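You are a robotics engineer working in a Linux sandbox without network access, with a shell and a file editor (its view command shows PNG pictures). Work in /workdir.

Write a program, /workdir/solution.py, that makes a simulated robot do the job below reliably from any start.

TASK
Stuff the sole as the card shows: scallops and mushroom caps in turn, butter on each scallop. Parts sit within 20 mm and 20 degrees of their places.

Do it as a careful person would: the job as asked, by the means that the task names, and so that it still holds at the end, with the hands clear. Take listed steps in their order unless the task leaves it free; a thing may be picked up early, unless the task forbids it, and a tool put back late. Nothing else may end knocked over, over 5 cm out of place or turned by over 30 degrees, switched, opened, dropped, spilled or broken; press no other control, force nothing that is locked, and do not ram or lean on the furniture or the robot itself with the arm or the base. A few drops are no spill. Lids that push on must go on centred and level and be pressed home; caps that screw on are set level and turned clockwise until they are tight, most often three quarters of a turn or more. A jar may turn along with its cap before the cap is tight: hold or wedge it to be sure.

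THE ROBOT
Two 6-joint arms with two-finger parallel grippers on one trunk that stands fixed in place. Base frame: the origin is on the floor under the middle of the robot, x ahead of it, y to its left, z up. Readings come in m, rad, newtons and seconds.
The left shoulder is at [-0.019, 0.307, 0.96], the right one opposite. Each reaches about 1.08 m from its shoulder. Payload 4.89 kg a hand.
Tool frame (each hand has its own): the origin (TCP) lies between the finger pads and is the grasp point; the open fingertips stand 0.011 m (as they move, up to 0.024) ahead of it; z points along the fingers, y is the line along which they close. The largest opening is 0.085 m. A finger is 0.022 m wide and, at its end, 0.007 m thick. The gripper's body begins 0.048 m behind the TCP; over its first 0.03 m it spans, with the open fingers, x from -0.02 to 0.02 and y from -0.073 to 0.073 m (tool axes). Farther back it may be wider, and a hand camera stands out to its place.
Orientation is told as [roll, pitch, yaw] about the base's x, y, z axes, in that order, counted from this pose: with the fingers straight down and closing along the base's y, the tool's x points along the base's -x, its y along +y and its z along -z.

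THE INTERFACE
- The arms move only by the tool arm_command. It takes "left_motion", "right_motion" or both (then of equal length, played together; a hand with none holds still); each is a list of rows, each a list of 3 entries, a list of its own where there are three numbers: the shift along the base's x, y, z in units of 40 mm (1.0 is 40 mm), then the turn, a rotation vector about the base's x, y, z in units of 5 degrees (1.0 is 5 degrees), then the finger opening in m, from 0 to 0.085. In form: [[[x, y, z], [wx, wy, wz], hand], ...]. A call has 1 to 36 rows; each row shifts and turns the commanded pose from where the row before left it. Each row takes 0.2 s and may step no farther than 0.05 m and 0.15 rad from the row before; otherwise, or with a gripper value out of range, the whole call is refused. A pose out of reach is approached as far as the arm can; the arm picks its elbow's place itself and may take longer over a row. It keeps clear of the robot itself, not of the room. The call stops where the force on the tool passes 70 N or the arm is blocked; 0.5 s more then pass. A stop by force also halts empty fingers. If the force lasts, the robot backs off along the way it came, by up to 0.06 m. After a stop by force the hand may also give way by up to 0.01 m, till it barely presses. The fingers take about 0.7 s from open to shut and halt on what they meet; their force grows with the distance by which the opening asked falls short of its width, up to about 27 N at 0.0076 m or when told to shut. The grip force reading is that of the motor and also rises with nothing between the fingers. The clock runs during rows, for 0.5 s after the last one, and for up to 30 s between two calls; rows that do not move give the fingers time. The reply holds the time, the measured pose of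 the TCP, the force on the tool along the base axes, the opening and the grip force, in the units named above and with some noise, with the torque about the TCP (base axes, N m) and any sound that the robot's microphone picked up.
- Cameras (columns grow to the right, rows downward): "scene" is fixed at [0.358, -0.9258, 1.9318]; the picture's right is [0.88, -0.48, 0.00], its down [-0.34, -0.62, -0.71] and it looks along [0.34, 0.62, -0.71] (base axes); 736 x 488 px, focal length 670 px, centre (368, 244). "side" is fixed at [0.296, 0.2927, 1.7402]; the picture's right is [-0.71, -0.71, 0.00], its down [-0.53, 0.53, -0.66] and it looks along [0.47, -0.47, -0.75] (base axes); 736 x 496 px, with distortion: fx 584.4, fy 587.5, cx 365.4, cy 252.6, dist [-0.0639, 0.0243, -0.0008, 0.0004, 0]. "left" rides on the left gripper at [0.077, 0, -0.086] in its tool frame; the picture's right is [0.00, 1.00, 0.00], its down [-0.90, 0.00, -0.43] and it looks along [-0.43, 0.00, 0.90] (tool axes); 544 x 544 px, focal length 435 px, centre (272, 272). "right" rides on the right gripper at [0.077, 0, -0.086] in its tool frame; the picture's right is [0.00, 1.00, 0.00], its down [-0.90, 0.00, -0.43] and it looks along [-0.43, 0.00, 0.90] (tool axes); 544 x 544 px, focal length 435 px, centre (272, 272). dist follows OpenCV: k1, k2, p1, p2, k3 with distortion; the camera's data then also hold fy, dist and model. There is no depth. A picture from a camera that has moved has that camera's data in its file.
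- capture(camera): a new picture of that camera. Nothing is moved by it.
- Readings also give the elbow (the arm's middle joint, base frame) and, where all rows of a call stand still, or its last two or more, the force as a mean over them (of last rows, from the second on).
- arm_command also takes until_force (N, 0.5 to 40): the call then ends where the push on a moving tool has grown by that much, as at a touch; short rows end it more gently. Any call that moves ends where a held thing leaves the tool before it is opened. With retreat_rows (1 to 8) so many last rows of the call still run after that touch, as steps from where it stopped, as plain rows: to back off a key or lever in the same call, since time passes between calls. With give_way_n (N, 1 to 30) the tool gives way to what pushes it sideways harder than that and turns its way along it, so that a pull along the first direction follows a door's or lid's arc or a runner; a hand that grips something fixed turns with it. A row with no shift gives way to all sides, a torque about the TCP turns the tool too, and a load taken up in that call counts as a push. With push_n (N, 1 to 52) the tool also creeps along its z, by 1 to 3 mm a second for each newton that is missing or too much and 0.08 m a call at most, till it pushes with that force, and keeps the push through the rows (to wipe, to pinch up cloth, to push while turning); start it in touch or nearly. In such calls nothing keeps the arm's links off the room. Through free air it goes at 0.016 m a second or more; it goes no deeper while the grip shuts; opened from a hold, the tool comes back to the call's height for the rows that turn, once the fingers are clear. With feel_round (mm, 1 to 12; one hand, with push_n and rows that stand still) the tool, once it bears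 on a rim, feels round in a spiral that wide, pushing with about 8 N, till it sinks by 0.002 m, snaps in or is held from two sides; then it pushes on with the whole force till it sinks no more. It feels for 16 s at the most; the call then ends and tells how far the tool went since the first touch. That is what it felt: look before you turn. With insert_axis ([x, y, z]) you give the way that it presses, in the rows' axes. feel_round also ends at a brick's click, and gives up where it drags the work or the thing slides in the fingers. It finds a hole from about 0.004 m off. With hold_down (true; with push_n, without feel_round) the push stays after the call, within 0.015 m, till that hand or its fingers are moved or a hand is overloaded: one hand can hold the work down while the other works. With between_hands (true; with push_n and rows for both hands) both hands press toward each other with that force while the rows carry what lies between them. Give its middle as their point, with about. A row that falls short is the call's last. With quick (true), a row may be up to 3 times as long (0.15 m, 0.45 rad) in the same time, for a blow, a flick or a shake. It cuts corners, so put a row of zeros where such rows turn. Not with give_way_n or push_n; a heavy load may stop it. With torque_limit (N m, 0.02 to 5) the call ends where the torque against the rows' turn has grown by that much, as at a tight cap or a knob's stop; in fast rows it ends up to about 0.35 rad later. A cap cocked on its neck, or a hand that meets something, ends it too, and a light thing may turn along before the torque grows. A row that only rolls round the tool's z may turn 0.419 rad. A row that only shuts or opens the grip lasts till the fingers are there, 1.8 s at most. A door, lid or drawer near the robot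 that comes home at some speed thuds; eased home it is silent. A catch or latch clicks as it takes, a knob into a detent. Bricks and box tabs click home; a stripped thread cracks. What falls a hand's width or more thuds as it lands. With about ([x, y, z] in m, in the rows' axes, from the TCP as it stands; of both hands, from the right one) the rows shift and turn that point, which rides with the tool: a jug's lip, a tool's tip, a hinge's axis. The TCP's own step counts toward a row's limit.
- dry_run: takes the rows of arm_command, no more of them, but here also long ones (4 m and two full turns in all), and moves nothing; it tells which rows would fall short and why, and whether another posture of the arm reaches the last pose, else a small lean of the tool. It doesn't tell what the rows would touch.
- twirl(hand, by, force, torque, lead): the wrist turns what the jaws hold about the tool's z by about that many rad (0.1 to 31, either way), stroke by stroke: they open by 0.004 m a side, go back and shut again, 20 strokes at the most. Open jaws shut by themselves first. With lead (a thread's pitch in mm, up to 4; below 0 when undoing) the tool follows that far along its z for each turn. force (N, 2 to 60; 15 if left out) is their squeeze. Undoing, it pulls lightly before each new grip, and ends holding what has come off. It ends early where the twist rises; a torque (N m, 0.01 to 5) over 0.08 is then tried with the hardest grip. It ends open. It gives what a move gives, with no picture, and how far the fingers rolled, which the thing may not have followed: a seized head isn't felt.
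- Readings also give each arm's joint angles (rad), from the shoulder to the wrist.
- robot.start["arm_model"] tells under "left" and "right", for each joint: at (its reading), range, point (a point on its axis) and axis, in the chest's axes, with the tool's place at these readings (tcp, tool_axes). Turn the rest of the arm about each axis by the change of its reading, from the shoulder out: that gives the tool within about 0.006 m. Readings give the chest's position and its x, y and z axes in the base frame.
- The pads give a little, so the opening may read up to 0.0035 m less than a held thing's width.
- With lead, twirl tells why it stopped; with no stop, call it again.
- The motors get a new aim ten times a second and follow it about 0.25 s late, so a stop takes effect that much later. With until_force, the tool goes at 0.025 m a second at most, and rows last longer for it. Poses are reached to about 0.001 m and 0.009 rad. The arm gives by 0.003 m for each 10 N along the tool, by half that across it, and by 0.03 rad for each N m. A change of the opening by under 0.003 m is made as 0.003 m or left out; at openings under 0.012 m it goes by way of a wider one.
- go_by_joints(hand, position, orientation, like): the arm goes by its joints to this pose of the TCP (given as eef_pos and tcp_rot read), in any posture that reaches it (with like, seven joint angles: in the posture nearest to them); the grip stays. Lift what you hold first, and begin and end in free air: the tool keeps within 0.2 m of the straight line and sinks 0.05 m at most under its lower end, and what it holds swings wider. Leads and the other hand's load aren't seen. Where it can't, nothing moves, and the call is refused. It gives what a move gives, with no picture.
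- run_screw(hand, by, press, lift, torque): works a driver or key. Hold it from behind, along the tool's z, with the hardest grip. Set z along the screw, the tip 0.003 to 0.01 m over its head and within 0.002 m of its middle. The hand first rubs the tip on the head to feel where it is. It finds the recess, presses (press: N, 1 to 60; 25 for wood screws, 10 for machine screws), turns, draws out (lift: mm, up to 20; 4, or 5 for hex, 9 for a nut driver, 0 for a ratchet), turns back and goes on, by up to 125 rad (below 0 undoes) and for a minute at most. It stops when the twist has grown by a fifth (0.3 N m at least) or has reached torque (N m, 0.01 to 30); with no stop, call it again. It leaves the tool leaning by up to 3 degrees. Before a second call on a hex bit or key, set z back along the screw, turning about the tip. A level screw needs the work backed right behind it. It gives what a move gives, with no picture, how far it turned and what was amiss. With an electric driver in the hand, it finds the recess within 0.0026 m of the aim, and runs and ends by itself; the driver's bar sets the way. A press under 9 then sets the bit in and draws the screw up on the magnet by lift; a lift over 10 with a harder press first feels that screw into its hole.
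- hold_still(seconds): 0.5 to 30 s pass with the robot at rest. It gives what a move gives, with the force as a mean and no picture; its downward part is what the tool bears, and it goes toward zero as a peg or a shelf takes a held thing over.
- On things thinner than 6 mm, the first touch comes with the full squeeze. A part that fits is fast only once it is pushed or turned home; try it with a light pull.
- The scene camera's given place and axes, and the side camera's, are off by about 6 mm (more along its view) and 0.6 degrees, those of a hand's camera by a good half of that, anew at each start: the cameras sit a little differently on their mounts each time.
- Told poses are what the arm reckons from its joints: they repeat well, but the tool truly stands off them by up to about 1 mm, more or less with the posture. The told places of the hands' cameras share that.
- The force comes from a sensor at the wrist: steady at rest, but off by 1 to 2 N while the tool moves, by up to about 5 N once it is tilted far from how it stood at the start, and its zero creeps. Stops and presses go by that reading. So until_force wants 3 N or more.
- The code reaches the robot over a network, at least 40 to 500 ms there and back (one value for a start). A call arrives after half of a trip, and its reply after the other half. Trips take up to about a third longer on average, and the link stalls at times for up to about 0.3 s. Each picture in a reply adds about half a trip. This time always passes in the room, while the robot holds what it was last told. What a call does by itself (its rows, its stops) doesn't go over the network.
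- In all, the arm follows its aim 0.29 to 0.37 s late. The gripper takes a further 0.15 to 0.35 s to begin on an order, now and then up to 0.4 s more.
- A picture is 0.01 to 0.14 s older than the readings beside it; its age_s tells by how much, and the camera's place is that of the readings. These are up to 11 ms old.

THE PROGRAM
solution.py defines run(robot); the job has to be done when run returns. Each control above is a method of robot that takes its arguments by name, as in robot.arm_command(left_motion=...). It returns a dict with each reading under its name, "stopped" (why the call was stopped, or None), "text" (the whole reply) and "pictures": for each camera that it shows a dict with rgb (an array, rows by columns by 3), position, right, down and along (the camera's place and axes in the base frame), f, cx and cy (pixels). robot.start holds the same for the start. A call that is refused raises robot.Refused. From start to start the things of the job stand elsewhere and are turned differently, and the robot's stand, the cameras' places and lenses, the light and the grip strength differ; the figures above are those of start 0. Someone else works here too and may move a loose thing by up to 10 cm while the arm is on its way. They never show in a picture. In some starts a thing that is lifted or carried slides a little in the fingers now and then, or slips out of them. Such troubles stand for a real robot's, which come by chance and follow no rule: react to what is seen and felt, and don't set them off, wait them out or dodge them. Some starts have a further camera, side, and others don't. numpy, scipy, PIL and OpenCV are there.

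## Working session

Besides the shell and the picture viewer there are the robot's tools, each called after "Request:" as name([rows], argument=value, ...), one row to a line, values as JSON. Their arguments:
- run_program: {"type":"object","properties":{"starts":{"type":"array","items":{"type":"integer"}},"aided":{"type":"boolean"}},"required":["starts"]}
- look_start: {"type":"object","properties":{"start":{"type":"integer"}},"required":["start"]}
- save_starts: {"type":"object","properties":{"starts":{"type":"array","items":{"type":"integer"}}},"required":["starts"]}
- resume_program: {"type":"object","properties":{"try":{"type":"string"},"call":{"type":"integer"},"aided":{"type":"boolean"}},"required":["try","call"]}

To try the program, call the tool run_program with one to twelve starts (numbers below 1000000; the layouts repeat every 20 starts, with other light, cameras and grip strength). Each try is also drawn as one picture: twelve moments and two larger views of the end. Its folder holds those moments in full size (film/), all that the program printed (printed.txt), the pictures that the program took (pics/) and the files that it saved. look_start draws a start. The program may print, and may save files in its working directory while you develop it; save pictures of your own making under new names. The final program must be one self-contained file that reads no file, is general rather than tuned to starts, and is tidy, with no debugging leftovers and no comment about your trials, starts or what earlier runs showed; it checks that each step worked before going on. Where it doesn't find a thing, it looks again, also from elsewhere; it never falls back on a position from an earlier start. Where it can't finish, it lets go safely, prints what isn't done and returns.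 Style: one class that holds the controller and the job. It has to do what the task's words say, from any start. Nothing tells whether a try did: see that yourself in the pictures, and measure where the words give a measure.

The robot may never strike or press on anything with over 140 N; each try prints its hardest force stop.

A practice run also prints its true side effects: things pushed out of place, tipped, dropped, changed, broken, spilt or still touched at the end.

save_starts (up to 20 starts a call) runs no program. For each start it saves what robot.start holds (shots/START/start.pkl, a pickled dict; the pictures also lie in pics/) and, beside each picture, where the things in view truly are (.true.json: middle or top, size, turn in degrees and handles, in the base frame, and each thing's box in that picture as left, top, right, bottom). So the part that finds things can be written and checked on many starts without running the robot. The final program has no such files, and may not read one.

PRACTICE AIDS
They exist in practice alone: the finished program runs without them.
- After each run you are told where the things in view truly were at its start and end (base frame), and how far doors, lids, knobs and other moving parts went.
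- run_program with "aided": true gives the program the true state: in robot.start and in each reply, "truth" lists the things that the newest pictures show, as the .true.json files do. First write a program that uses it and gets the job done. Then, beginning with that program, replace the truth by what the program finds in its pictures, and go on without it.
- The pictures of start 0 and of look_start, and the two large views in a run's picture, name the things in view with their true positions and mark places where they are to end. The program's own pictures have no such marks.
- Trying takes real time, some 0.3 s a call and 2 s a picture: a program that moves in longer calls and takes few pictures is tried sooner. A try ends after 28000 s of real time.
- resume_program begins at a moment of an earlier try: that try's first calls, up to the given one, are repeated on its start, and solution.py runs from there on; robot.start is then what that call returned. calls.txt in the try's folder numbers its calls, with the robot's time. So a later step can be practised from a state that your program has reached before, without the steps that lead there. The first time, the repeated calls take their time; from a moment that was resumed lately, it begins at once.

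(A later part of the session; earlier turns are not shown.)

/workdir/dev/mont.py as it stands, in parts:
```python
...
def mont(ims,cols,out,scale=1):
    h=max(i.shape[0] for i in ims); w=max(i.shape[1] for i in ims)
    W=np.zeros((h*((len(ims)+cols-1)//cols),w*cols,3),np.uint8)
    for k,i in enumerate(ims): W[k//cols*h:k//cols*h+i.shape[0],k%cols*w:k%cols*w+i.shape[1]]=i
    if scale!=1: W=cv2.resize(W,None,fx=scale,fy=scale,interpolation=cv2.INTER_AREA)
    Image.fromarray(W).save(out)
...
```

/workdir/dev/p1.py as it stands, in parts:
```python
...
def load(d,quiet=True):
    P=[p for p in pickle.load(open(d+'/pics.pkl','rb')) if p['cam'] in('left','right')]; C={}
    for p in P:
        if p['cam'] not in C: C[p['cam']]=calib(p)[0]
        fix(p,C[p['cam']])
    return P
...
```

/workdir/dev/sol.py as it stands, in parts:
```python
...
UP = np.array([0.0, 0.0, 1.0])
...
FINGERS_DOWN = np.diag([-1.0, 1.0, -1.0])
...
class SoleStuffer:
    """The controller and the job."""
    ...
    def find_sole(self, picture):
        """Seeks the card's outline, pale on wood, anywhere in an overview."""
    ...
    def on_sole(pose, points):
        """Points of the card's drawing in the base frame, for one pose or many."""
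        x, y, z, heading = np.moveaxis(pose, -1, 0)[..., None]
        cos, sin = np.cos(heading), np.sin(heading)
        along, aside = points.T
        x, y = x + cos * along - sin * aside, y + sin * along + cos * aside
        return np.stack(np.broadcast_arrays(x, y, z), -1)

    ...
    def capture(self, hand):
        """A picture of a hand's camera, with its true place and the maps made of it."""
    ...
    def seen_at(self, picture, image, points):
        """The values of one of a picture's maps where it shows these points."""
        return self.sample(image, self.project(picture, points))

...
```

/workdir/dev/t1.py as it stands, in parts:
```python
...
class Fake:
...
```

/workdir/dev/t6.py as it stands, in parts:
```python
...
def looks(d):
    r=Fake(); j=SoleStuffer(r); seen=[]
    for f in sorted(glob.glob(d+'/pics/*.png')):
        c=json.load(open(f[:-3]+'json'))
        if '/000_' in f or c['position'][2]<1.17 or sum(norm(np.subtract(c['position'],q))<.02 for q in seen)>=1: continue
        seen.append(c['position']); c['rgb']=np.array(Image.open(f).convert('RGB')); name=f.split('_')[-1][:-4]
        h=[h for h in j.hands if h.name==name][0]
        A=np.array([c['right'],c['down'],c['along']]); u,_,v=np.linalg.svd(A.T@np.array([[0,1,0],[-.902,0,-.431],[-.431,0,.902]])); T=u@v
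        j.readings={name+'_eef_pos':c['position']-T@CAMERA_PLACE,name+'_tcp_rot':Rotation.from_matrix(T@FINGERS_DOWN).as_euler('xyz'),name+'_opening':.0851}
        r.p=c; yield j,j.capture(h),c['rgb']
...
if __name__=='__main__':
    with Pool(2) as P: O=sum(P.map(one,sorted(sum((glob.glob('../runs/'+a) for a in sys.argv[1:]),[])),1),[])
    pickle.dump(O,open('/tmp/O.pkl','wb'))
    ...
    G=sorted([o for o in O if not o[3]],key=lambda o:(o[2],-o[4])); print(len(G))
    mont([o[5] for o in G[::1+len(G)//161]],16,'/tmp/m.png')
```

Request:
run_program(starts=[1000,2021,3042,4063,5084,6105,7126,8147,9168,10189])

```text
start 1000: the program ran to its end; ended at 418 s after 193 calls; force stops 0; side effects: none; picture: runs/022_start1000/film.png
truly, at the start (base frame, m): scallop middle [0.664, -0.324, 0.884], turned -88.0 degrees; mushroom cap middle [0.666, -0.386, 0.884], turned -88.0 degrees; scallop middle [0.712, -0.322, 0.884], turned -88.0 degrees; mushroom cap middle [0.714, -0.384, 0.884], turned -88.0 degrees; scallop middle [0.76, -0.321, 0.884], turned -88.0 degrees; butter round middle [0.762, -0.383, 0.881], turned -88.0 degrees; butter round middle [0.808, -0.32, 0.881], turned -88.0 degrees; butter round middle [0.81, -0.381, 0.881], turned -88.0 degrees; stuffing tray middle [0.737, -0.353, 0.874], turned -88.0 degrees; oven dish middle [0.82, -0.55, 0.895], turned 0.0 degrees; boned sole middle [0.788, 0.079, 0.91]
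truly, at the end (base frame, m): scallop middle [0.71, 0.158, 0.922], turned -128.0 degrees; mushroom cap middle [0.739, 0.132, 0.923], turned -128.0 degrees; scallop middle [0.769, 0.108, 0.924], turned -109.0 degrees; mushroom cap middle [0.798, 0.081, 0.924], turned -107.0 degrees; scallop middle [0.829, 0.057, 0.924], turned -88.0 degrees; butter round middle [0.773, 0.112, 0.942], turned -108.0 degrees; butter round middle [0.831, 0.058, 0.942], turned -68.0 degrees; butter round middle [0.712, 0.159, 0.94], turned -118.0 degrees; stuffing tray middle [0.737, -0.353, 0.874], turned -88.0 degrees; oven dish middle [0.82, -0.55, 0.895], turned 0.0 degrees
truly, parts that move: cloth drawer slides from 0 (shut) to 380 (open) mm: 0 at the start, 0 to 0 on the way, 0 at the end; wrapping drawer slides from 0 (shut) to 380 (open) mm: 0 at the start, 0 to 0 on the way, 0 at the end
The sole is stuffed as the card shows.

start 2021: the program ran to its end; ended at 550 s after 272 calls; force stops 0; side effects: none; picture: runs/022_start2021/film.png
truly, at the start (base frame, m): scallop middle [0.671, -0.157, 0.884], turned -95.0 degrees; mushroom cap middle [0.666, -0.219, 0.884], turned -95.0 degrees; scallop middle [0.719, -0.161, 0.884], turned -95.0 degrees; mushroom cap middle [0.714, -0.223, 0.884], turned -95.0 degrees; scallop middle [0.767, -0.165, 0.884], turned -95.0 degrees; butter round middle [0.762, -0.227, 0.881], turned -95.0 degrees; butter round middle [0.815, -0.169, 0.881], turned -95.0 degrees; butter round middle [0.81, -0.231, 0.881], turned -95.0 degrees; boned sole middle [0.789, 0.228, 0.91]; stuffing tray middle [0.741, -0.194, 0.874], turned -95.0 degrees; oven dish middle [0.82, -0.4, 0.895], turned 0.0 degrees
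truly, at the end (base frame, m): scallop middle [0.767, 0.257, 0.924], turned -133.0 degrees; mushroom cap middle [0.795, 0.228, 0.924], turned -136.0 degrees; scallop middle [0.824, 0.204, 0.924], turned -134.0 degrees; mushroom cap middle [0.736, 0.279, 0.923], turned -119.0 degrees; scallop middle [0.709, 0.309, 0.922], turned -115.0 degrees; butter round middle [0.768, 0.254, 0.942], turned -115.0 degrees; butter round middle [0.826, 0.204, 0.942], turned -115.0 degrees; butter round middle [0.708, 0.307, 0.94], turned -176.0 degrees; wooden chopping board middle [0.815, 0.359, 0.886], turned -87.0 degrees; oven dish middle [0.82, -0.4, 0.895], turned 0.0 degrees; boned sole middle [0.788, 0.228, 0.91]; stuffing tray middle [0.741, -0.194, 0.874], turned -95.0 degrees
truly, parts that move: cloth drawer slides from 0 (shut) to 380 (open) mm: 0 at the start, 0 to 0 on the way, 0 at the end; wrapping drawer slides from 0 (shut) to 380 (open) mm: 0 at the start, 0 to 0 on the way, 0 at the end
The sole is stuffed as the card shows.

start 3042: the program ran to its end; ended at 452 s after 207 calls; force stops 0; side effects: none; picture: runs/022_start3042/film.png
truly, at the start (base frame, m): scallop middle [0.609, -0.37, 0.884], turned -89.0 degrees; mushroom cap middle [0.61, -0.432, 0.884], turned -89.0 degrees; scallop middle [0.657, -0.369, 0.884], turned -89.0 degrees; mushroom cap middle [0.658, -0.431, 0.884], turned -89.0 degrees; scallop middle [0.705, -0.369, 0.884], turned -89.0 degrees; butter round middle [0.706, -0.431, 0.881], turned -89.0 degrees; butter round middle [0.753, -0.368, 0.881], turned -89.0 degrees; butter round middle [0.754, -0.43, 0.881], turned -89.0 degrees; stuffing tray middle [0.682, -0.4, 0.874], turned -89.0 degrees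; oven dish middle [0.77, -0.6, 0.895], turned 0.0 degrees; boned sole middle [0.738, 0.028, 0.91]; wrapping drawer middle [0.741, -0.62, 0.73], slid to 0.0 (shut 0.0, open 0.38); white kitchen towel middle [0.767, -0.18, 0.874], its own corners [[0.62, -0.242, 0.876], [0.62, -0.117, 0.873], [0.63, -0.115, 0.88], [0.627, -0.236, 0.877]], 18% lying open; wooden chopping board middle [0.764, 0.159, 0.886], turned -87.0 degrees
truly, at the end (base frame, m): scallop middle [0.717, 0.058, 0.924], turned -129.0 degrees; mushroom cap middle [0.686, 0.083, 0.923], turned -129.0 degrees; scallop middle [0.657, 0.109, 0.921], turned -129.0 degrees; mushroom cap middle [0.745, 0.031, 0.924], turned -130.0 degrees; scallop middle [0.776, 0.007, 0.924], turned -129.0 degrees; butter round middle [0.716, 0.061, 0.942], turned -129.0 degrees; butter round middle [0.774, 0.009, 0.942], turned -129.0 degrees; butter round middle [0.657, 0.11, 0.939], turned -129.0 degrees; stuffing tray middle [0.682, -0.4, 0.874], turned -89.0 degrees; oven dish middle [0.77, -0.6, 0.895], turned 0.0 degrees; steel fish tray middle [0.795, 0.6, 0.881], turned 0.0 degrees
truly, parts that move: wrapping drawer slides from 0 (shut) to 380 (open) mm: 0 at the start, 0 to 0 on the way, 0 at the end
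The sole is stuffed as the card shows.

start 4063: the program ran to its end; ended at 448 s after 191 calls; force stops 0; side effects: none; picture: runs/022_start4063/film.png
truly, at the start (base frame, m): scallop middle [0.608, -0.219, 0.884], turned -90.0 degrees; mushroom cap middle [0.608, -0.281, 0.884], turned -90.0 degrees; scallop middle [0.656, -0.219, 0.884], turned -90.0 degrees; mushroom cap middle [0.656, -0.281, 0.884], turned -90.0 degrees; scallop middle [0.704, -0.219, 0.884], turned -90.0 degrees; butter round middle [0.704, -0.281, 0.881], turned -90.0 degrees; butter round middle [0.752, -0.219, 0.881], turned -90.0 degrees; butter round middle [0.752, -0.281, 0.881], turned -90.0 degrees; boned sole middle [0.738, 0.178, 0.91]; stuffing tray middle [0.68, -0.25, 0.874], turned -90.0 degrees; white kitchen towel middle [0.767, -0.03, 0.874], its own corners [[0.62, -0.092, 0.876], [0.62, 0.033, 0.873], [0.63, 0.035, 0.88], [0.627, -0.086, 0.877]], 18% lying open; oven dish middle [0.77, -0.45, 0.895], turned 0.0 degrees; wooden chopping board middle [0.764, 0.309, 0.886], turned -87.0 degrees
truly, at the end (base frame, m): scallop middle [0.721, 0.205, 0.924], turned -127.0 degrees; mushroom cap middle [0.75, 0.18, 0.924], turned -130.0 degrees; scallop middle [0.778, 0.155, 0.924], turned -129.0 degrees; mushroom cap middle [0.688, 0.228, 0.923], turned -98.0 degrees; scallop middle [0.658, 0.255, 0.922], turned -128.0 degrees; butter round middle [0.724, 0.203, 0.942], turned -110.0 degrees; butter round middle [0.781, 0.156, 0.942], turned -87.0 degrees; butter round middle [0.656, 0.256, 0.94], turned -70.0 degrees; stuffing tray middle [0.68, -0.25, 0.874], turned -90.0 degrees; oven dish middle [0.77, -0.45, 0.895], turned 0.0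 degrees; wooden chopping board middle [0.764, 0.309, 0.886], turned -87.0 degrees; boned sole middle [0.738, 0.177, 0.91]
truly, parts that move: cloth drawer slides from 0 (shut) to 380 (open) mm: 0 at the start, 0 to 0 on the way, 0 at the end; wrapping drawer slides from 0 (shut) to 380 (open) mm: 0 at the start, 0 to 0 on the way, 0 at the end
The sole is stuffed as the card shows.

start 5084: the program ran to its end; ended at 502 s after 238 calls; force stops 0; side effects: none; picture: runs/022_start5084/film.png
truly, at the start (base frame, m): scallop middle [0.663, -0.222, 0.884], turned -86.0 degrees; mushroom cap middle [0.668, -0.283, 0.884], turned -86.0 degrees; scallop middle [0.711, -0.218, 0.884], turned -86.0 degrees; mushroom cap middle [0.716, -0.28, 0.884], turned -86.0 degrees; scallop middle [0.759, -0.214, 0.884], turned -86.0 degrees; butter round middle [0.763, -0.276, 0.881], turned -86.0 degrees; butter round middle [0.807, -0.211, 0.881], turned -86.0 degrees; butter round middle [0.811, -0.273, 0.881], turned -86.0 degrees; stuffing tray middle [0.737, -0.247, 0.874], turned -86.0 degrees; boned sole middle [0.788, 0.178, 0.91]
truly, at the end (base frame, m): scallop middle [0.827, 0.155, 0.924], turned -125.0 degrees; mushroom cap middle [0.796, 0.18, 0.924], turned -115.0 degrees; scallop middle [0.769, 0.205, 0.924], turned -116.0 degrees; mushroom cap middle [0.739, 0.228, 0.923], turned -94.0 degrees; scallop middle [0.713, 0.253, 0.922], turned -115.0 degrees; butter round middle [0.714, 0.252, 0.94], turned -63.0 degrees; butter round middle [0.828, 0.154, 0.942], turned -164.0 degrees; butter round middle [0.771, 0.207, 0.942], turned -44.0 degrees; stuffing tray middle [0.737, -0.247, 0.874], turned -86.0 degrees; oven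 dish middle [0.82, -0.45, 0.895], turned 0.0 degrees; wooden chopping board middle [0.814, 0.309, 0.886], turned -87.0 degrees; boned sole middle [0.788, 0.177, 0.91]
truly, parts that move: cloth drawer slides from 0 (shut) to 380 (open) mm: 0 at the start, 0 to 0 on the way, 0 at the end; wrapping drawer slides from 0 (shut) to 380 (open) mm: 0 at the start, 0 to 0 on the way, 0 at the end
The sole is stuffed as the card shows.

start 6105: the program ran to its end; ended at 886 s after 390 calls; force stops 0; side effects: none; picture: runs/022_start6105/film.png
truly, at the start (base frame, m): scallop middle [0.761, -0.259, 0.884], turned -92.0 degrees; mushroom cap middle [0.758, -0.321, 0.884], turned -92.0 degrees; scallop middle [0.808, -0.261, 0.884], turned -92.0 degrees; mushroom cap middle [0.806, -0.323, 0.884], turned -92.0 degrees; scallop middle [0.856, -0.262, 0.884], turned -92.0 degrees; butter round middle [0.854, -0.324, 0.881], turned -92.0 degrees; butter round middle [0.904, -0.264, 0.881], turned -92.0 degrees; butter round middle [0.902, -0.326, 0.881], turned -92.0 degrees; stuffing tray middle [0.831, -0.292, 0.874], turned -92.0 degrees; oven dish middle [0.92, -0.5, 0.895], turned 0.0 degrees
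truly, at the end (base frame, m): scallop middle [0.81, 0.209, 0.922], turned -171.0 degrees; mushroom cap middle [0.841, 0.183, 0.923], turned -174.0 degrees; scallop middle [0.871, 0.159, 0.924], turned -171.0 degrees; mushroom cap middle [0.899, 0.133, 0.924], turned -175.0 degrees; scallop middle [0.93, 0.108, 0.924], turned -171.0 degrees; butter round middle [0.872, 0.158, 0.942], turned -171.0 degrees; butter round middle [0.932, 0.108, 0.942], turned -163.0 degrees; butter round middle [0.809, 0.206, 0.94], turned -174.0 degrees
truly, parts that move: cloth drawer slides from 0 (shut) to 380 (open) mm: 0 at the start, 0 to 0 on the way, 0 at the end; wrapping drawer slides from 0 (shut) to 380 (open) mm: 0 at the start, 0 to 0 on the way, 0 at the end
The sole is stuffed as the card shows.

start 7126: the program ran to its end; ended at 474 s after 202 calls; force stops 0; side effects: none; picture: runs/022_start7126/film.png
truly, at the start (base frame, m): scallop middle [0.569, -0.313, 0.884], turned -93.0 degrees; mushroom cap middle [0.566, -0.375, 0.884], turned -93.0 degrees; scallop middle [0.617, -0.316, 0.884], turned -93.0 degrees; mushroom cap middle [0.614, -0.378, 0.884], turned -93.0 degrees; scallop middle [0.665, -0.319, 0.884], turned -93.0 degrees; butter round middle [0.662, -0.381, 0.881], turned -93.0 degrees; butter round middle [0.713, -0.322, 0.881], turned -93.0 degrees; butter round middle [0.709, -0.384, 0.881], turned -93.0 degrees; boned sole middle [0.688, 0.079, 0.91]; stuffing tray middle [0.639, -0.349, 0.874], turned -93.0 degrees; oven dish middle [0.72, -0.55, 0.895], turned 0.0 degrees; wooden chopping board middle [0.714, 0.21, 0.886], turned -87.0 degrees; white kitchen towel middle [0.717, -0.129, 0.874], its own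 corners [[0.57, -0.191, 0.876], [0.57, -0.066, 0.873], [0.58, -0.065, 0.88], [0.577, -0.186, 0.877]], 18% lying open
truly, at the end (base frame, m): scallop middle [0.607, 0.158, 0.922], turned -133.0 degrees; mushroom cap middle [0.637, 0.132, 0.923], turned -134.0 degrees; scallop middle [0.669, 0.109, 0.924], turned -134.0 degrees; mushroom cap middle [0.697, 0.083, 0.924], turned -134.0 degrees; scallop middle [0.728, 0.057, 0.924], turned -135.0 degrees; butter round middle [0.671, 0.108, 0.942], turned -135.0 degrees; butter round middle [0.728, 0.059, 0.942], turned -133.0 degrees; butter round middle [0.611, 0.159, 0.94], turned -134.0 degrees; stuffing tray middle [0.639, -0.349, 0.874], turned -93.0 degrees; oven dish middle [0.72, -0.55, 0.895], turned 0.0 degrees; wooden chopping board middle [0.714, 0.21, 0.886], turned -87.0 degrees; steel fish tray middle [0.745, 0.65, 0.881], turned 0.0 degrees
truly, parts that move: cloth drawer slides from 0 (shut) to 380 (open) mm: 0 at the start, 0 to 0 on the way, 0 at the end; wrapping drawer slides from 0 (shut) to 380 (open) mm: 0 at the start, 0 to 0 on the way, 0 at the end
The sole is stuffed as the card shows.

start 8147: the program ran to its end; ended at 652 s after 329 calls; force stops 0; side effects: none; picture: runs/022_start8147/film.png
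truly, at the start (base frame, m): scallop middle [0.66, -0.221, 0.884], turned -88.0 degrees; mushroom cap middle [0.663, -0.283, 0.884], turned -88.0 degrees; scallop middle [0.708, -0.219, 0.884], turned -88.0 degrees; mushroom cap middle [0.71, -0.281, 0.884], turned -88.0 degrees; scallop middle [0.756, -0.217, 0.884], turned -88.0 degrees; butter round middle [0.758, -0.279, 0.881], turned -88.0 degrees; butter round middle [0.804, -0.215, 0.881], turned -88.0 degrees; butter round middle [0.806, -0.277, 0.881], turned -88.0 degrees; boned sole middle [0.788, 0.179, 0.91]; stuffing tray middle [0.733, -0.249, 0.874], turned -88.0 degrees; wooden chopping board middle [0.814, 0.31, 0.886], turned -87.0 degrees; oven dish middle [0.82, -0.45, 0.895], turned 0.0 degrees; white kitchen towel middle [0.817, -0.029, 0.874], its own corners [[0.67, -0.091, 0.876], [0.67, 0.034, 0.873], [0.68, 0.035, 0.88], [0.677, -0.086, 0.877]], 18% lying open
truly, at the end (base frame, m): scallop middle [0.828, 0.155, 0.924], turned -125.0 degrees; mushroom cap middle [0.799, 0.178, 0.924], turned -84.0 degrees; scallop middle [0.769, 0.204, 0.924], turned -126.0 degrees; mushroom cap middle [0.736, 0.228, 0.923], turned -111.0 degrees; scallop middle [0.711, 0.255, 0.922], turned -87.0 degrees; butter round middle [0.714, 0.253, 0.94], turned -67.0 degrees; butter round middle [0.827, 0.152, 0.942], turned -167.0 degrees; butter round middle [0.771, 0.205, 0.942], turned -44.0 degrees; stuffing tray middle [0.733, -0.249, 0.874], turned -88.0 degrees; oven dish middle [0.82, -0.45, 0.895], turned 0.0 degrees; wooden chopping board middle [0.814, 0.31, 0.886], turned -87.0 degrees; boned sole middle [0.788, 0.177, 0.91]
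truly, parts that move: cloth drawer slides from 0 (shut) to 380 (open) mm: 0 at the start, 0 to 0 on the way, 0 at the end; wrapping drawer slides from 0 (shut) to 380 (open) mm: 0 at the start, 0 to 0 on the way, 0 at the end
The sole is stuffed as the card shows.

start 9168: the program ran to its end; ended at 609 s after 293 calls; force stops 0; side effects: none; picture: runs/022_start9168/film.png
truly, at the start (base frame, m): scallop middle [0.664, -0.158, 0.884], turned -92.0 degrees; mushroom cap middle [0.662, -0.22, 0.884], turned -92.0 degrees; scallop middle [0.712, -0.16, 0.884], turned -92.0 degrees; mushroom cap middle [0.71, -0.222, 0.884], turned -92.0 degrees; scallop middle [0.76, -0.161, 0.884], turned -92.0 degrees; butter round middle [0.758, -0.223, 0.881], turned -92.0 degrees; butter round middle [0.808, -0.163, 0.881], turned -92.0 degrees; butter round middle [0.806, -0.225, 0.881], turned -92.0 degrees; stuffing tray middle [0.735, -0.191, 0.874], turned -92.0 degrees; boned sole middle [0.789, 0.228, 0.91]; oven dish middle [0.82, -0.4, 0.895], turned 0.0 degrees; white kitchen towel middle [0.817, 0.02, 0.874], its own corners [[0.67, -0.042, 0.876], [0.67, 0.083, 0.873], [0.68, 0.085, 0.88], [0.677, -0.036, 0.877]], 18% lying open; wooden chopping board middle [0.815, 0.359, 0.886], turned -87.0 degrees; fish backbone middle [0.909, -0.035, 0.878]
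truly, at the end (base frame, m): scallop middle [0.769, 0.256, 0.924], turned -130.0 degrees; mushroom cap middle [0.798, 0.23, 0.924], turned -132.0 degrees; scallop middle [0.828, 0.205, 0.924], turned -131.0 degrees; mushroom cap middle [0.737, 0.282, 0.923], turned -131.0 degrees; scallop middle [0.712, 0.305, 0.922], turned -132.0 degrees; butter round middle [0.772, 0.254, 0.942], turned -121.0 degrees; butter round middle [0.83, 0.203, 0.942], turned -122.0 degrees; butter round middle [0.715, 0.304, 0.94], turned -174.0 degrees; wooden chopping board middle [0.815, 0.359, 0.886], turned -87.0 degrees; oven dish middle [0.82, -0.4, 0.895], turned 0.0 degrees; boned sole middle [0.788, 0.228, 0.91]; stuffing tray middle [0.735, -0.191, 0.874], turned -92.0 degrees
truly, parts that move: cloth drawer slides from 0 (shut) to 380 (open) mm: 0 at the start, 0 to 0 on the way, 0 at the end; wrapping drawer slides from 0 (shut) to 380 (open) mm: 0 at the start, 0 to 0 on the way, 0 at the end
The sole is stuffed as the card shows.

start 10189: the program ran to its end; ended at 405 s after 190 calls; force stops 0; side effects: none; picture: runs/022_start10189/film.png
truly, at the start (base frame, m): scallop middle [0.608, -0.362, 0.884], turned -90.0 degrees; mushroom cap middle [0.609, -0.424, 0.884], turned -90.0 degrees; scallop middle [0.656, -0.361, 0.884], turned -90.0 degrees; mushroom cap middle [0.657, -0.423, 0.884], turned -90.0 degrees; scallop middle [0.704, -0.361, 0.884], turned -90.0 degrees; butter round middle [0.705, -0.423, 0.881], turned -90.0 degrees; butter round middle [0.752, -0.361, 0.881], turned -90.0 degrees; butter round middle [0.753, -0.423, 0.881], turned -90.0 degrees; boned sole middle [0.738, 0.028, 0.91]; stuffing tray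 middle [0.68, -0.392, 0.874], turned -90.0 degrees; oven dish middle [0.77, -0.6, 0.895], turned 0.0 degrees; wooden chopping board middle [0.764, 0.159, 0.886], turned -87.0 degrees
truly, at the end (base frame, m): scallop middle [0.655, 0.11, 0.921], turned -130.0 degrees; mushroom cap middle [0.684, 0.084, 0.923], turned -130.0 degrees; scallop middle [0.716, 0.06, 0.924], turned -130.0 degrees; mushroom cap middle [0.744, 0.035, 0.924], turned -128.0 degrees; scallop middle [0.775, 0.01, 0.924], turned -130.0 degrees; butter round middle [0.655, 0.109, 0.939], turned -129.0 degrees; butter round middle [0.774, 0.011, 0.942], turned -129.0 degrees; butter round middle [0.715, 0.062, 0.942], turned -129.0 degrees; stuffing tray middle [0.68, -0.392, 0.874], turned -90.0 degrees; oven dish middle [0.77, -0.6, 0.895], turned 0.0 degrees; steel fish tray middle [0.795, 0.6, 0.881], turned 0.0 degrees
truly, parts that move: wrapping drawer slides from 0 (shut) to 380 (open) mm: 0 at the start, 0 to 0 on the way, 0 at the end
The sole is stuffed as the card shows.
```

Request:
run_program(starts=[11210,12231,13252,14273,15294,16315,17336,18357,19378,20399])

```text
start 11210: the program ran to its end; ended at 465 s after 189 calls; force stops 0; side effects: none; picture: runs/023_start11210/film.png
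truly, at the start (base frame, m): scallop middle [0.619, -0.311, 0.884], turned -92.0 degrees; mushroom cap middle [0.617, -0.373, 0.884], turned -92.0 degrees; scallop middle [0.667, -0.312, 0.884], turned -92.0 degrees; mushroom cap middle [0.665, -0.374, 0.884], turned -92.0 degrees; scallop middle [0.715, -0.314, 0.884], turned -92.0 degrees; butter round middle [0.713, -0.376, 0.881], turned -92.0 degrees; butter round middle [0.763, -0.315, 0.881], turned -92.0 degrees; butter round middle [0.761, -0.377, 0.881], turned -92.0 degrees; boned sole middle [0.738, 0.079, 0.91]; stuffing tray middle [0.69, -0.344, 0.874], turned -92.0 degrees; white kitchen towel middle [0.767, -0.129, 0.874], its own corners [[0.62, -0.191, 0.876], [0.62, -0.066, 0.873], [0.63, -0.065, 0.88], [0.627, -0.186, 0.877]], 18% lying open
truly, at the end (base frame, m): scallop middle [0.654, 0.157, 0.922], turned -132.0 degrees; mushroom cap middle [0.684, 0.133, 0.923], turned -132.0 degrees; scallop middle [0.715, 0.107, 0.924], turned -132.0 degrees; mushroom cap middle [0.744, 0.082, 0.924], turned -131.0 degrees; scallop middle [0.772, 0.056, 0.924], turned -131.0 degrees; butter round middle [0.717, 0.107, 0.942], turned -132.0 degrees; butter round middle [0.772, 0.052, 0.942], turned -132.0 degrees; butter round middle [0.655, 0.159, 0.94], turned -132.0 degrees; stuffing tray middle [0.69, -0.344, 0.874], turned -92.0 degrees; oven dish middle [0.77, -0.55, 0.895], turned 0.0 degrees; wooden chopping board middle [0.764, 0.21, 0.886], turned -87.0 degrees
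truly, parts that move: cloth drawer slides from 0 (shut) to 380 (open) mm: 0 at the start, 0 to 0 on the way, 0 at the end; wrapping drawer slides from 0 (shut) to 380 (open) mm: 0 at the start, 0 to 0 on the way, 0 at the end
The sole is stuffed as the card shows.

start 12231: the program ran to its end; ended at 475 s after 197 calls; force stops 0; side effects: none; picture: runs/023_start12231/film.png
truly, at the start (base frame, m): scallop middle [0.608, -0.269, 0.884], turned -90.0 degrees; mushroom cap middle [0.608, -0.331, 0.884], turned -90.0 degrees; scallop middle [0.656, -0.269, 0.884], turned -90.0 degrees; mushroom cap middle [0.656, -0.331, 0.884], turned -90.0 degrees; scallop middle [0.704, -0.269, 0.884], turned -90.0 degrees; butter round middle [0.704, -0.331, 0.881], turned -90.0 degrees; butter round middle [0.752, -0.269, 0.881], turned -90.0 degrees; butter round middle [0.752, -0.331, 0.881], turned -90.0 degrees; stuffing tray middle [0.68, -0.3, 0.874], turned -90.0 degrees; oven dish middle [0.77, -0.5, 0.895], turned 0.0 degrees; boned sole middle [0.738, 0.129, 0.91]; white kitchen towel middle [0.767, -0.079, 0.874], its own corners [[0.62, -0.141, 0.876], [0.62, -0.016, 0.873], [0.63, -0.015, 0.88], [0.627, -0.136, 0.877]], 18% lying open
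truly, at the end (base frame, m): scallop middle [0.777, 0.106, 0.924], turned -130.0 degrees; mushroom cap middle [0.686, 0.183, 0.923], turned -130.0 degrees; scallop middle [0.659, 0.209, 0.922], turned -130.0 degrees; mushroom cap middle [0.746, 0.132, 0.924], turned -119.0 degrees; scallop middle [0.717, 0.156, 0.924], turned -128.0 degrees; butter round middle [0.717, 0.161, 0.942], turned -100.0 degrees; butter round middle [0.777, 0.108, 0.942], turned -100.0 degrees; butter round middle [0.66, 0.213, 0.939], turned -119.0 degrees; stuffing tray middle [0.68, -0.3, 0.874], turned -90.0 degrees; oven dish middle [0.77, -0.5, 0.895], turned 0.0 degrees; wooden chopping board middle [0.764, 0.26, 0.886], turned -87.0 degrees; boned sole middle [0.738, 0.128, 0.91]
truly, parts that move: cloth drawer slides from 0 (shut) to 380 (open) mm: 0 at the start, 0 to 0 on the way, 0 at the end; wrapping drawer slides from 0 (shut) to 380 (open) mm: 0 at the start, 0 to 0 on the way, 0 at the end
The sole is stuffed as the card shows.

start 13252: the program ran to its end; ended at 420 s after 198 calls; force stops 0; side effects: none; picture: runs/023_start13252/film.png
truly, at the start (base frame, m): scallop middle [0.658, -0.369, 0.884], turned -90.0 degrees; mushroom cap middle [0.658, -0.431, 0.884], turned -90.0 degrees; scallop middle [0.706, -0.369, 0.884], turned -90.0 degrees; mushroom cap middle [0.706, -0.431, 0.884], turned -90.0 degrees; scallop middle [0.754, -0.369, 0.884], turned -90.0 degrees; butter round middle [0.754, -0.431, 0.881], turned -90.0 degrees; butter round middle [0.802, -0.369, 0.881], turned -90.0 degrees; butter round middle [0.802, -0.431, 0.881], turned -90.0 degrees; stuffing tray middle [0.73, -0.4, 0.874], turned -90.0 degrees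; boned sole middle [0.788, 0.029, 0.91]; oven dish middle [0.82, -0.6, 0.895], turned 0.0 degrees
truly, at the end (base frame, m): scallop middle [0.707, 0.109, 0.921], turned -130.0 degrees; mushroom cap middle [0.736, 0.083, 0.923], turned -130.0 degrees; scallop middle [0.767, 0.059, 0.924], turned -130.0 degrees; mushroom cap middle [0.796, 0.033, 0.924], turned -130.0 degrees; scallop middle [0.826, 0.01, 0.924], turned -130.0 degrees; butter round middle [0.766, 0.057, 0.942], turned -130.0 degrees; butter round middle [0.826, 0.009, 0.942], turned -100.0 degrees; butter round middle [0.705, 0.105, 0.94], turned -129.0 degrees; stuffing tray middle [0.73, -0.4, 0.874], turned -90.0 degrees
truly, parts that move: cloth drawer slides from 0 (shut) to 380 (open) mm: 0 at the start, 0 to 0 on the way, 0 at the end; wrapping drawer slides from 0 (shut) to 380 (open) mm: 0 at the start, 0 to 0 on the way, 0 at the end
The sole is stuffed as the card shows.

start 14273: the program ran to its end; ended at 464 s after 204 calls; force stops 0; side effects: none; picture: runs/023_start14273/film.png
truly, at the start (base frame, m): scallop middle [0.608, -0.319, 0.884], turned -90.0 degrees; mushroom cap middle [0.608, -0.381, 0.884], turned -90.0 degrees; scallop middle [0.656, -0.319, 0.884], turned -90.0 degrees; mushroom cap middle [0.656, -0.381, 0.884], turned -90.0 degrees; scallop middle [0.704, -0.319, 0.884], turned -90.0 degrees; butter round middle [0.704, -0.381, 0.881], turned -90.0 degrees; butter round middle [0.752, -0.319, 0.881], turned -90.0 degrees; butter round middle [0.752, -0.381, 0.881], turned -90.0 degrees; stuffing tray middle [0.68, -0.35, 0.874], turned -90.0 degrees; boned sole middle [0.738, 0.079, 0.91]; oven dish middle [0.77,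 -0.55, 0.895], turned 0.0 degrees; white kitchen towel middle [0.767, -0.129, 0.874], its own corners [[0.62, -0.191, 0.876], [0.62, -0.066, 0.873], [0.63, -0.065, 0.88], [0.627, -0.186, 0.877]], 18% lying open
truly, at the end (base frame, m): scallop middle [0.715, 0.109, 0.924], turned -130.0 degrees; mushroom cap middle [0.687, 0.135, 0.923], turned -130.0 degrees; scallop middle [0.658, 0.16, 0.921], turned -130.0 degrees; mushroom cap middle [0.746, 0.084, 0.924], turned -130.0 degrees; scallop middle [0.775, 0.06, 0.924], turned -129.0 degrees; butter round middle [0.714, 0.109, 0.942], turned -130.0 degrees; butter round middle [0.776, 0.06, 0.942], turned -130.0 degrees; butter round middle [0.656, 0.16, 0.939], turned -130.0 degrees; stuffing tray middle [0.68, -0.35, 0.874], turned -90.0 degrees; oven dish middle [0.77, -0.55, 0.895], turned 0.0 degrees; wooden chopping board middle [0.764, 0.21, 0.886], turned -87.0 degrees
truly, parts that move: cloth drawer slides from 0 (shut) to 380 (open) mm: 0 at the start, 0 to 0 on the way, 0 at the end; wrapping drawer slides from 0 (shut) to 380 (open) mm: 0 at the start, 0 to 0 on the way, 0 at the end
The sole is stuffed as the card shows.

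start 15294: the program ran to its end; ended at 932 s after 389 calls; force stops 0; side effects: none; picture: runs/023_start15294/film.png
truly, at the start (base frame, m): scallop middle [0.758, -0.219, 0.884], turned -90.0 degrees; mushroom cap middle [0.758, -0.281, 0.884], turned -90.0 degrees; scallop middle [0.806, -0.219, 0.884], turned -90.0 degrees; mushroom cap middle [0.806, -0.281, 0.884], turned -90.0 degrees; scallop middle [0.854, -0.219, 0.884], turned -90.0 degrees; butter round middle [0.854, -0.281, 0.881], turned -90.0 degrees; butter round middle [0.902, -0.219, 0.881], turned -90.0 degrees; butter round middle [0.902, -0.281, 0.881], turned -90.0 degrees; stuffing tray middle [0.83, -0.25, 0.874], turned -90.0 degrees
truly, at the end (base frame, m): scallop middle [0.927, 0.156, 0.924], turned -119.0 degrees; mushroom cap middle [0.836, 0.231, 0.923], turned -141.0 degrees; scallop middle [0.806, 0.258, 0.922], turned -140.0 degrees; mushroom cap middle [0.896, 0.181, 0.924], turned -139.0 degrees; scallop middle [0.871, 0.209, 0.924], turned -141.0 degrees; butter round middle [0.868, 0.206, 0.942], turned -142.0 degrees; butter round middle [0.925, 0.155, 0.942], turned -139.0 degrees; butter round middle [0.807, 0.257, 0.94], turned -139.0 degrees
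truly, parts that move: cloth drawer slides from 0 (shut) to 380 (open) mm: 0 at the start, 0 to 0 on the way, 0 at the end; wrapping drawer slides from 0 (shut) to 380 (open) mm: 0 at the start, 0 to 0 on the way, 0 at the end
The sole is stuffed as the card shows.

start 16315: the program ran to its end; ended at 500 s after 230 calls; force stops 0; side effects: none; picture: runs/023_start16315/film.png
truly, at the start (base frame, m): scallop middle [0.708, -0.319, 0.884], turned -90.0 degrees; mushroom cap middle [0.708, -0.381, 0.884], turned -90.0 degrees; scallop middle [0.756, -0.319, 0.884], turned -90.0 degrees; mushroom cap middle [0.756, -0.381, 0.884], turned -90.0 degrees; scallop middle [0.804, -0.319, 0.884], turned -90.0 degrees; butter round middle [0.804, -0.381, 0.881], turned -90.0 degrees; butter round middle [0.852, -0.319, 0.881], turned -90.0 degrees; butter round middle [0.852, -0.381, 0.881], turned -90.0 degrees; boned sole middle [0.838, 0.079, 0.91]; stuffing tray middle [0.78, -0.35, 0.874], turned -90.0 degrees; wooden chopping board middle [0.864, 0.21, 0.886], turned -87.0 degrees
truly, at the end (base frame, m): scallop middle [0.758, 0.157, 0.922], turned -99.0 degrees; mushroom cap middle [0.786, 0.132, 0.923], turned -100.0 degrees; scallop middle [0.818, 0.108, 0.924], turned -89.0 degrees; mushroom cap middle [0.849, 0.083, 0.924], turned -89.0 degrees; scallop middle [0.879, 0.058, 0.924], turned -80.0 degrees; butter round middle [0.819, 0.109, 0.942], turned -70.0 degrees; butter round middle [0.879, 0.058, 0.942], turned -170.0 degrees; butter round middle [0.755, 0.158, 0.94], turned -60.0 degrees; stuffing tray middle [0.78, -0.35, 0.874], turned -90.0 degrees
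truly, parts that move: cloth drawer slides from 0 (shut) to 380 (open) mm: 0 at the start, 0 to 0 on the way, 0 at the end; wrapping drawer slides from 0 (shut) to 380 (open) mm: 0 at the start, 0 to 0 on the way, 0 at the end
The place on the sole looks different; looking at the whole again.
The sole is stuffed as the card shows.

start 17336: the program ran to its end; ended at 454 s after 198 calls; force stops 0; side effects: none; picture: runs/023_start17336/film.png
truly, at the start (base frame, m): scallop middle [0.608, -0.369, 0.884], turned -90.0 degrees; mushroom cap middle [0.608, -0.431, 0.884], turned -90.0 degrees; scallop middle [0.656, -0.369, 0.884], turned -90.0 degrees; mushroom cap middle [0.656, -0.431, 0.884], turned -90.0 degrees; scallop middle [0.704, -0.369, 0.884], turned -90.0 degrees; butter round middle [0.704, -0.431, 0.881], turned -90.0 degrees; butter round middle [0.752, -0.369, 0.881], turned -90.0 degrees; butter round middle [0.752, -0.431, 0.881], turned -90.0 degrees; stuffing tray middle [0.68, -0.4, 0.874], turned -90.0 degrees; boned sole middle [0.738, 0.028, 0.91]; oven dish middle [0.77, -0.6, 0.895], turned 0.0 degrees; wooden chopping board middle [0.764, 0.159, 0.886], turned -87.0 degrees; white kitchen towel middle [0.767, -0.18, 0.874], its own corners [[0.62, -0.242, 0.876], [0.62, -0.117, 0.873], [0.63, -0.115, 0.88], [0.627, -0.236, 0.877]], 18% lying open
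truly, at the end (base frame, m): scallop middle [0.657, 0.107, 0.922], turned -129.0 degrees; mushroom cap middle [0.686, 0.081, 0.923], turned -130.0 degrees; scallop middle [0.718, 0.056, 0.924], turned -130.0 degrees; mushroom cap middle [0.746, 0.03, 0.924], turned -130.0 degrees; scallop middle [0.777, 0.007, 0.924], turned -131.0 degrees; butter round middle [0.716, 0.053, 0.942], turned -130.0 degrees; butter round middle [0.775, 0.005, 0.942], turned -130.0 degrees; butter round middle [0.657, 0.108, 0.94], turned -130.0 degrees; stuffing tray middle [0.68, -0.4, 0.874], turned -90.0 degrees; oven dish middle [0.77, -0.6, 0.895], turned 0.0 degrees; steel fish tray middle [0.795, 0.6, 0.881], turned 0.0 degrees; white kitchen towel middle [0.767, -0.18, 0.874], its own corners [[0.62, -0.242, 0.876], [0.62, -0.117, 0.873], [0.63, -0.115, 0.88], [0.627, -0.236, 0.877]], 18% lying open
truly, parts that move: cloth drawer slides from 0 (shut) to 380 (open) mm: 0 at the start, 0 to 0 on the way, 0 at the end; wrapping drawer slides from 0 (shut) to 380 (open) mm: 0 at the start, 0 to 0 on the way, 0 at the end
The sole is stuffed as the card shows.

start 18357: the program ran to its end; ended at 443 s after 200 calls; force stops 0; side effects: none; picture: runs/023_start18357/film.png
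truly, at the start (base frame, m): scallop middle [0.708, -0.319, 0.884], turned -90.0 degrees; mushroom cap middle [0.708, -0.381, 0.884], turned -90.0 degrees; scallop middle [0.756, -0.319, 0.884], turned -90.0 degrees; mushroom cap middle [0.756, -0.381, 0.884], turned -90.0 degrees; scallop middle [0.804, -0.319, 0.884], turned -90.0 degrees; butter round middle [0.804, -0.381, 0.881], turned -90.0 degrees; butter round middle [0.852, -0.319, 0.881], turned -90.0 degrees; butter round middle [0.852, -0.381, 0.881], turned -90.0 degrees; stuffing tray middle [0.78, -0.35, 0.874], turned -90.0 degrees; boned sole middle [0.838, 0.079, 0.91]
truly, at the end (base frame, m): scallop middle [0.756, 0.156, 0.921], turned -111.0 degrees; mushroom cap middle [0.787, 0.131, 0.923], turned -98.0 degrees; scallop middle [0.814, 0.1, 0.924], turned -110.0 degrees; mushroom cap middle [0.844, 0.077, 0.924], turned -99.0 degrees; scallop middle [0.875, 0.054, 0.924], turned -89.0 degrees; butter round middle [0.815, 0.1, 0.942], turned -78.0 degrees; butter round middle [0.877, 0.057, 0.942], turned -70.0 degrees; butter round middle [0.757, 0.156, 0.939], turned -70.0 degrees; stuffing tray middle [0.78, -0.35, 0.874], turned -90.0 degrees
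truly, parts that move: wrapping drawer slides from 0 (shut) to 380 (open) mm: 0 at the start, 0 to 0 on the way, 0 at the end; cloth drawer slides from 0 (shut) to 380 (open) mm: 0 at the start, 0 to 0 on the way, 0 at the end
The sole is stuffed as the card shows.

start 19378: the program ran to its end; ended at 489 s after 223 calls; force stops 0; side effects: none; picture: runs/023_start19378/film.png
truly, at the start (base frame, m): scallop middle [0.711, -0.318, 0.884], turned -88.0 degrees; mushroom cap middle [0.713, -0.38, 0.884], turned -88.0 degrees; scallop middle [0.759, -0.316, 0.884], turned -88.0 degrees; mushroom cap middle [0.761, -0.378, 0.884], turned -88.0 degrees; scallop middle [0.807, -0.315, 0.884], turned -88.0 degrees; butter round middle [0.809, -0.377, 0.881], turned -88.0 degrees; butter round middle [0.855, -0.313, 0.881], turned -88.0 degrees; butter round middle [0.857, -0.375, 0.881], turned -88.0 degrees; stuffing tray middle [0.784, -0.347, 0.874], turned -88.0 degrees; boned sole middle [0.838, 0.079, 0.91]
truly, at the end (base frame, m): scallop middle [0.757, 0.154, 0.922], turned -97.0 degrees; mushroom cap middle [0.788, 0.132, 0.923], turned -107.0 degrees; scallop middle [0.815, 0.105, 0.924], turned -98.0 degrees; mushroom cap middle [0.848, 0.079, 0.924], turned -87.0 degrees; scallop middle [0.879, 0.056, 0.924], turned -78.0 degrees; butter round middle [0.757, 0.152, 0.94], turned -68.0 degrees; butter round middle [0.879, 0.057, 0.942], turned -169.0 degrees; butter round middle [0.816, 0.103, 0.942], turned -78.0 degrees; stuffing tray middle [0.784, -0.347, 0.874], turned -88.0 degrees
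truly, parts that move: cloth drawer slides from 0 (shut) to 380 (open) mm: 0 at the start, 0 to 0 on the way, 0 at the end; wrapping drawer slides from 0 (shut) to 380 (open) mm: 0 at the start, 0 to 0 on the way, 0 at the end
No grip on the butter round; looking again.
The sole is stuffed as the card shows.

start 20399: the program ran to its end; ended at 913 s after 388 calls; force stops 0; side effects: none; picture: runs/023_start20399/film.png
truly, at the start (base frame, m): scallop middle [0.761, -0.314, 0.884], turned -87.0 degrees; mushroom cap middle [0.764, -0.376, 0.884], turned -87.0 degrees; scallop middle [0.809, -0.312, 0.884], turned -87.0 degrees; mushroom cap middle [0.812, -0.374, 0.884], turned -87.0 degrees; scallop middle [0.856, -0.309, 0.884], turned -87.0 degrees; butter round middle [0.86, -0.371, 0.881], turned -87.0 degrees; butter round middle [0.904, -0.307, 0.881], turned -87.0 degrees; butter round middle [0.908, -0.369, 0.881], turned -87.0 degrees; stuffing tray middle [0.834, -0.342, 0.874], turned -87.0 degrees
truly, at the end (base frame, m): scallop middle [0.868, 0.107, 0.924], turned -166.0 degrees; mushroom cap middle [0.838, 0.132, 0.923], turned -167.0 degrees; scallop middle [0.808, 0.158, 0.922], turned -165.0 degrees; mushroom cap middle [0.898, 0.08, 0.924], turned -168.0 degrees; scallop middle [0.929, 0.056, 0.924], turned -166.0 degrees; butter round middle [0.81, 0.16, 0.94], turned -56.0 degrees; butter round middle [0.929, 0.054, 0.942], turned -166.0 degrees; butter round middle [0.868, 0.106, 0.942], turned -166.0 degrees; stuffing tray middle [0.834, -0.342, 0.874], turned -87.0 degrees
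truly, parts that move: cloth drawer slides from 0 (shut) to 380 (open) mm: 0 at the start, 0 to 0 on the way, 0 at the end; wrapping drawer slides from 0 (shut) to 380 (open) mm: 0 at the start, 0 to 0 on the way, 0 at the end
A scallop is not where it was; looking for it.
The sole is stuffed as the card shows.
```

```bash
cd /workdir/dev; cat > fin.py <<'EOF'
from t6 import *
ims=[]
for d in sorted(sum((glob.glob('../runs/'+a) for a in sys.argv[1:]),[]),key=lambda d:int(d.split('start')[1])):
    f=max(glob.glob(d+'/pics/*.png'),key=lambda f:int(f.split('/')[-1].split('_')[0]))
    c=json.load(open(f[:-3]+'json')); c['rgb']=raw=np.array(Image.open(f).convert('RGB')); name=f.split('_')[-1][:-4]
    r=Fake(); j=SoleStuffer(r); h=[h for h in j.hands if h.name==name][0]
    A=np.array([c['right'],c['down'],c['along']]); u,_,v=np.linalg.svd(A.T@np.array([[0,1,0],[-.902,0,-.431],[-.431,0,.902]])); T=u@v
    j.readings={name+'_eef_pos':c['position']-T@CAMERA_PLACE,name+'_tcp_rot':Rotation.from_matrix(T@FINGERS_DOWN).as_euler('xyz'),name+'_opening':.0851}
    r.p=c; pic=j.capture(h); j.find_sole(pic)
    a,b=np.meshgrid(np.arange(.14,-.12,-.0008),np.arange(.045,-.045,-.0008),indexing='ij')
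    im=j.seen_at(pic,raw.astype(np.float32),j.on_sole(j.sole,np.c_[a.ravel(),b.ravel()])+UP*.02).reshape(*a.shape,3).astype(np.uint8).copy()
    cv2.putText(im,d.split('start')[1],(2,12),0,.45,(255,255,0),1); ims.append(im)
mont(ims,10,'/tmp/m.png')
EOF
python fin.py '022_*' '023_*'
```

```text
(no output)
```

View /tmp/m.png

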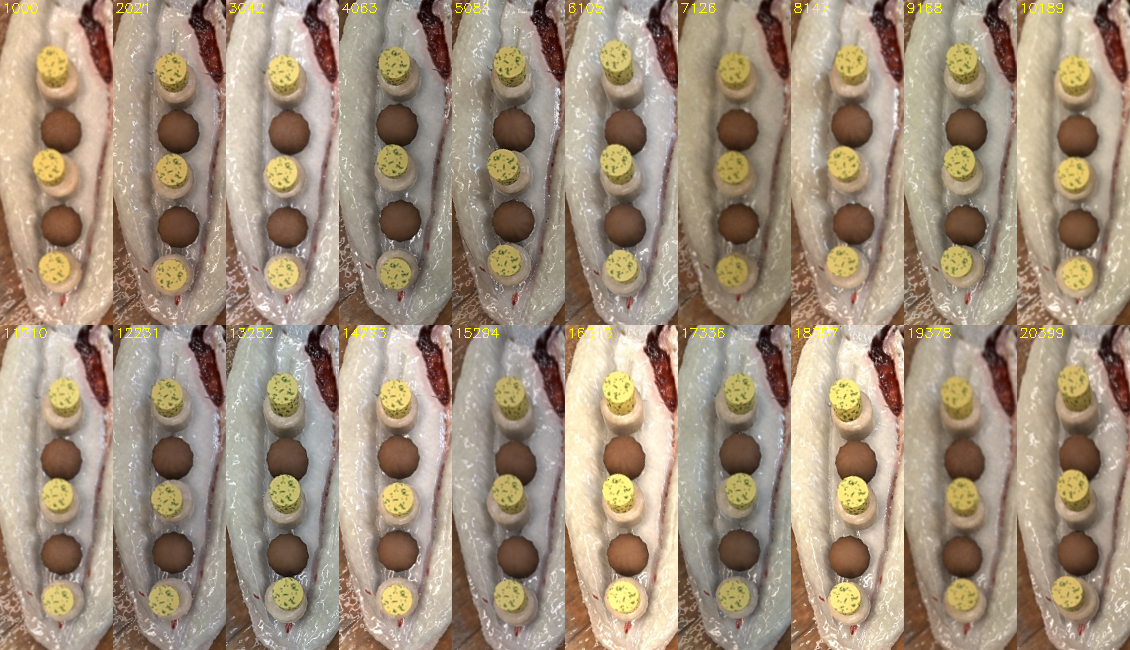

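```bash
cd /workdir && md5sum solution.py dev/sol_v3.py && wc -l solution.py && python3 -c "import ast;t=ast.parse(open('solution.py').read());print([ (type(n).__name__, getattr(n,'name',None)) for n in t.body if isinstance(n,(ast.ClassDef,ast.FunctionDef))])" && grep -nE "open\(|truth|imwrite|pickle|\.save\(" solution.py
```

```text
5b6c8b578e752d8890811f85ed724356  solution.py
5b6c8b578e752d8890811f85ed724356  dev/sol_v3.py
996 solution.py
[('ClassDef', 'SoleStuffer'), ('FunctionDef', 'run')]
```

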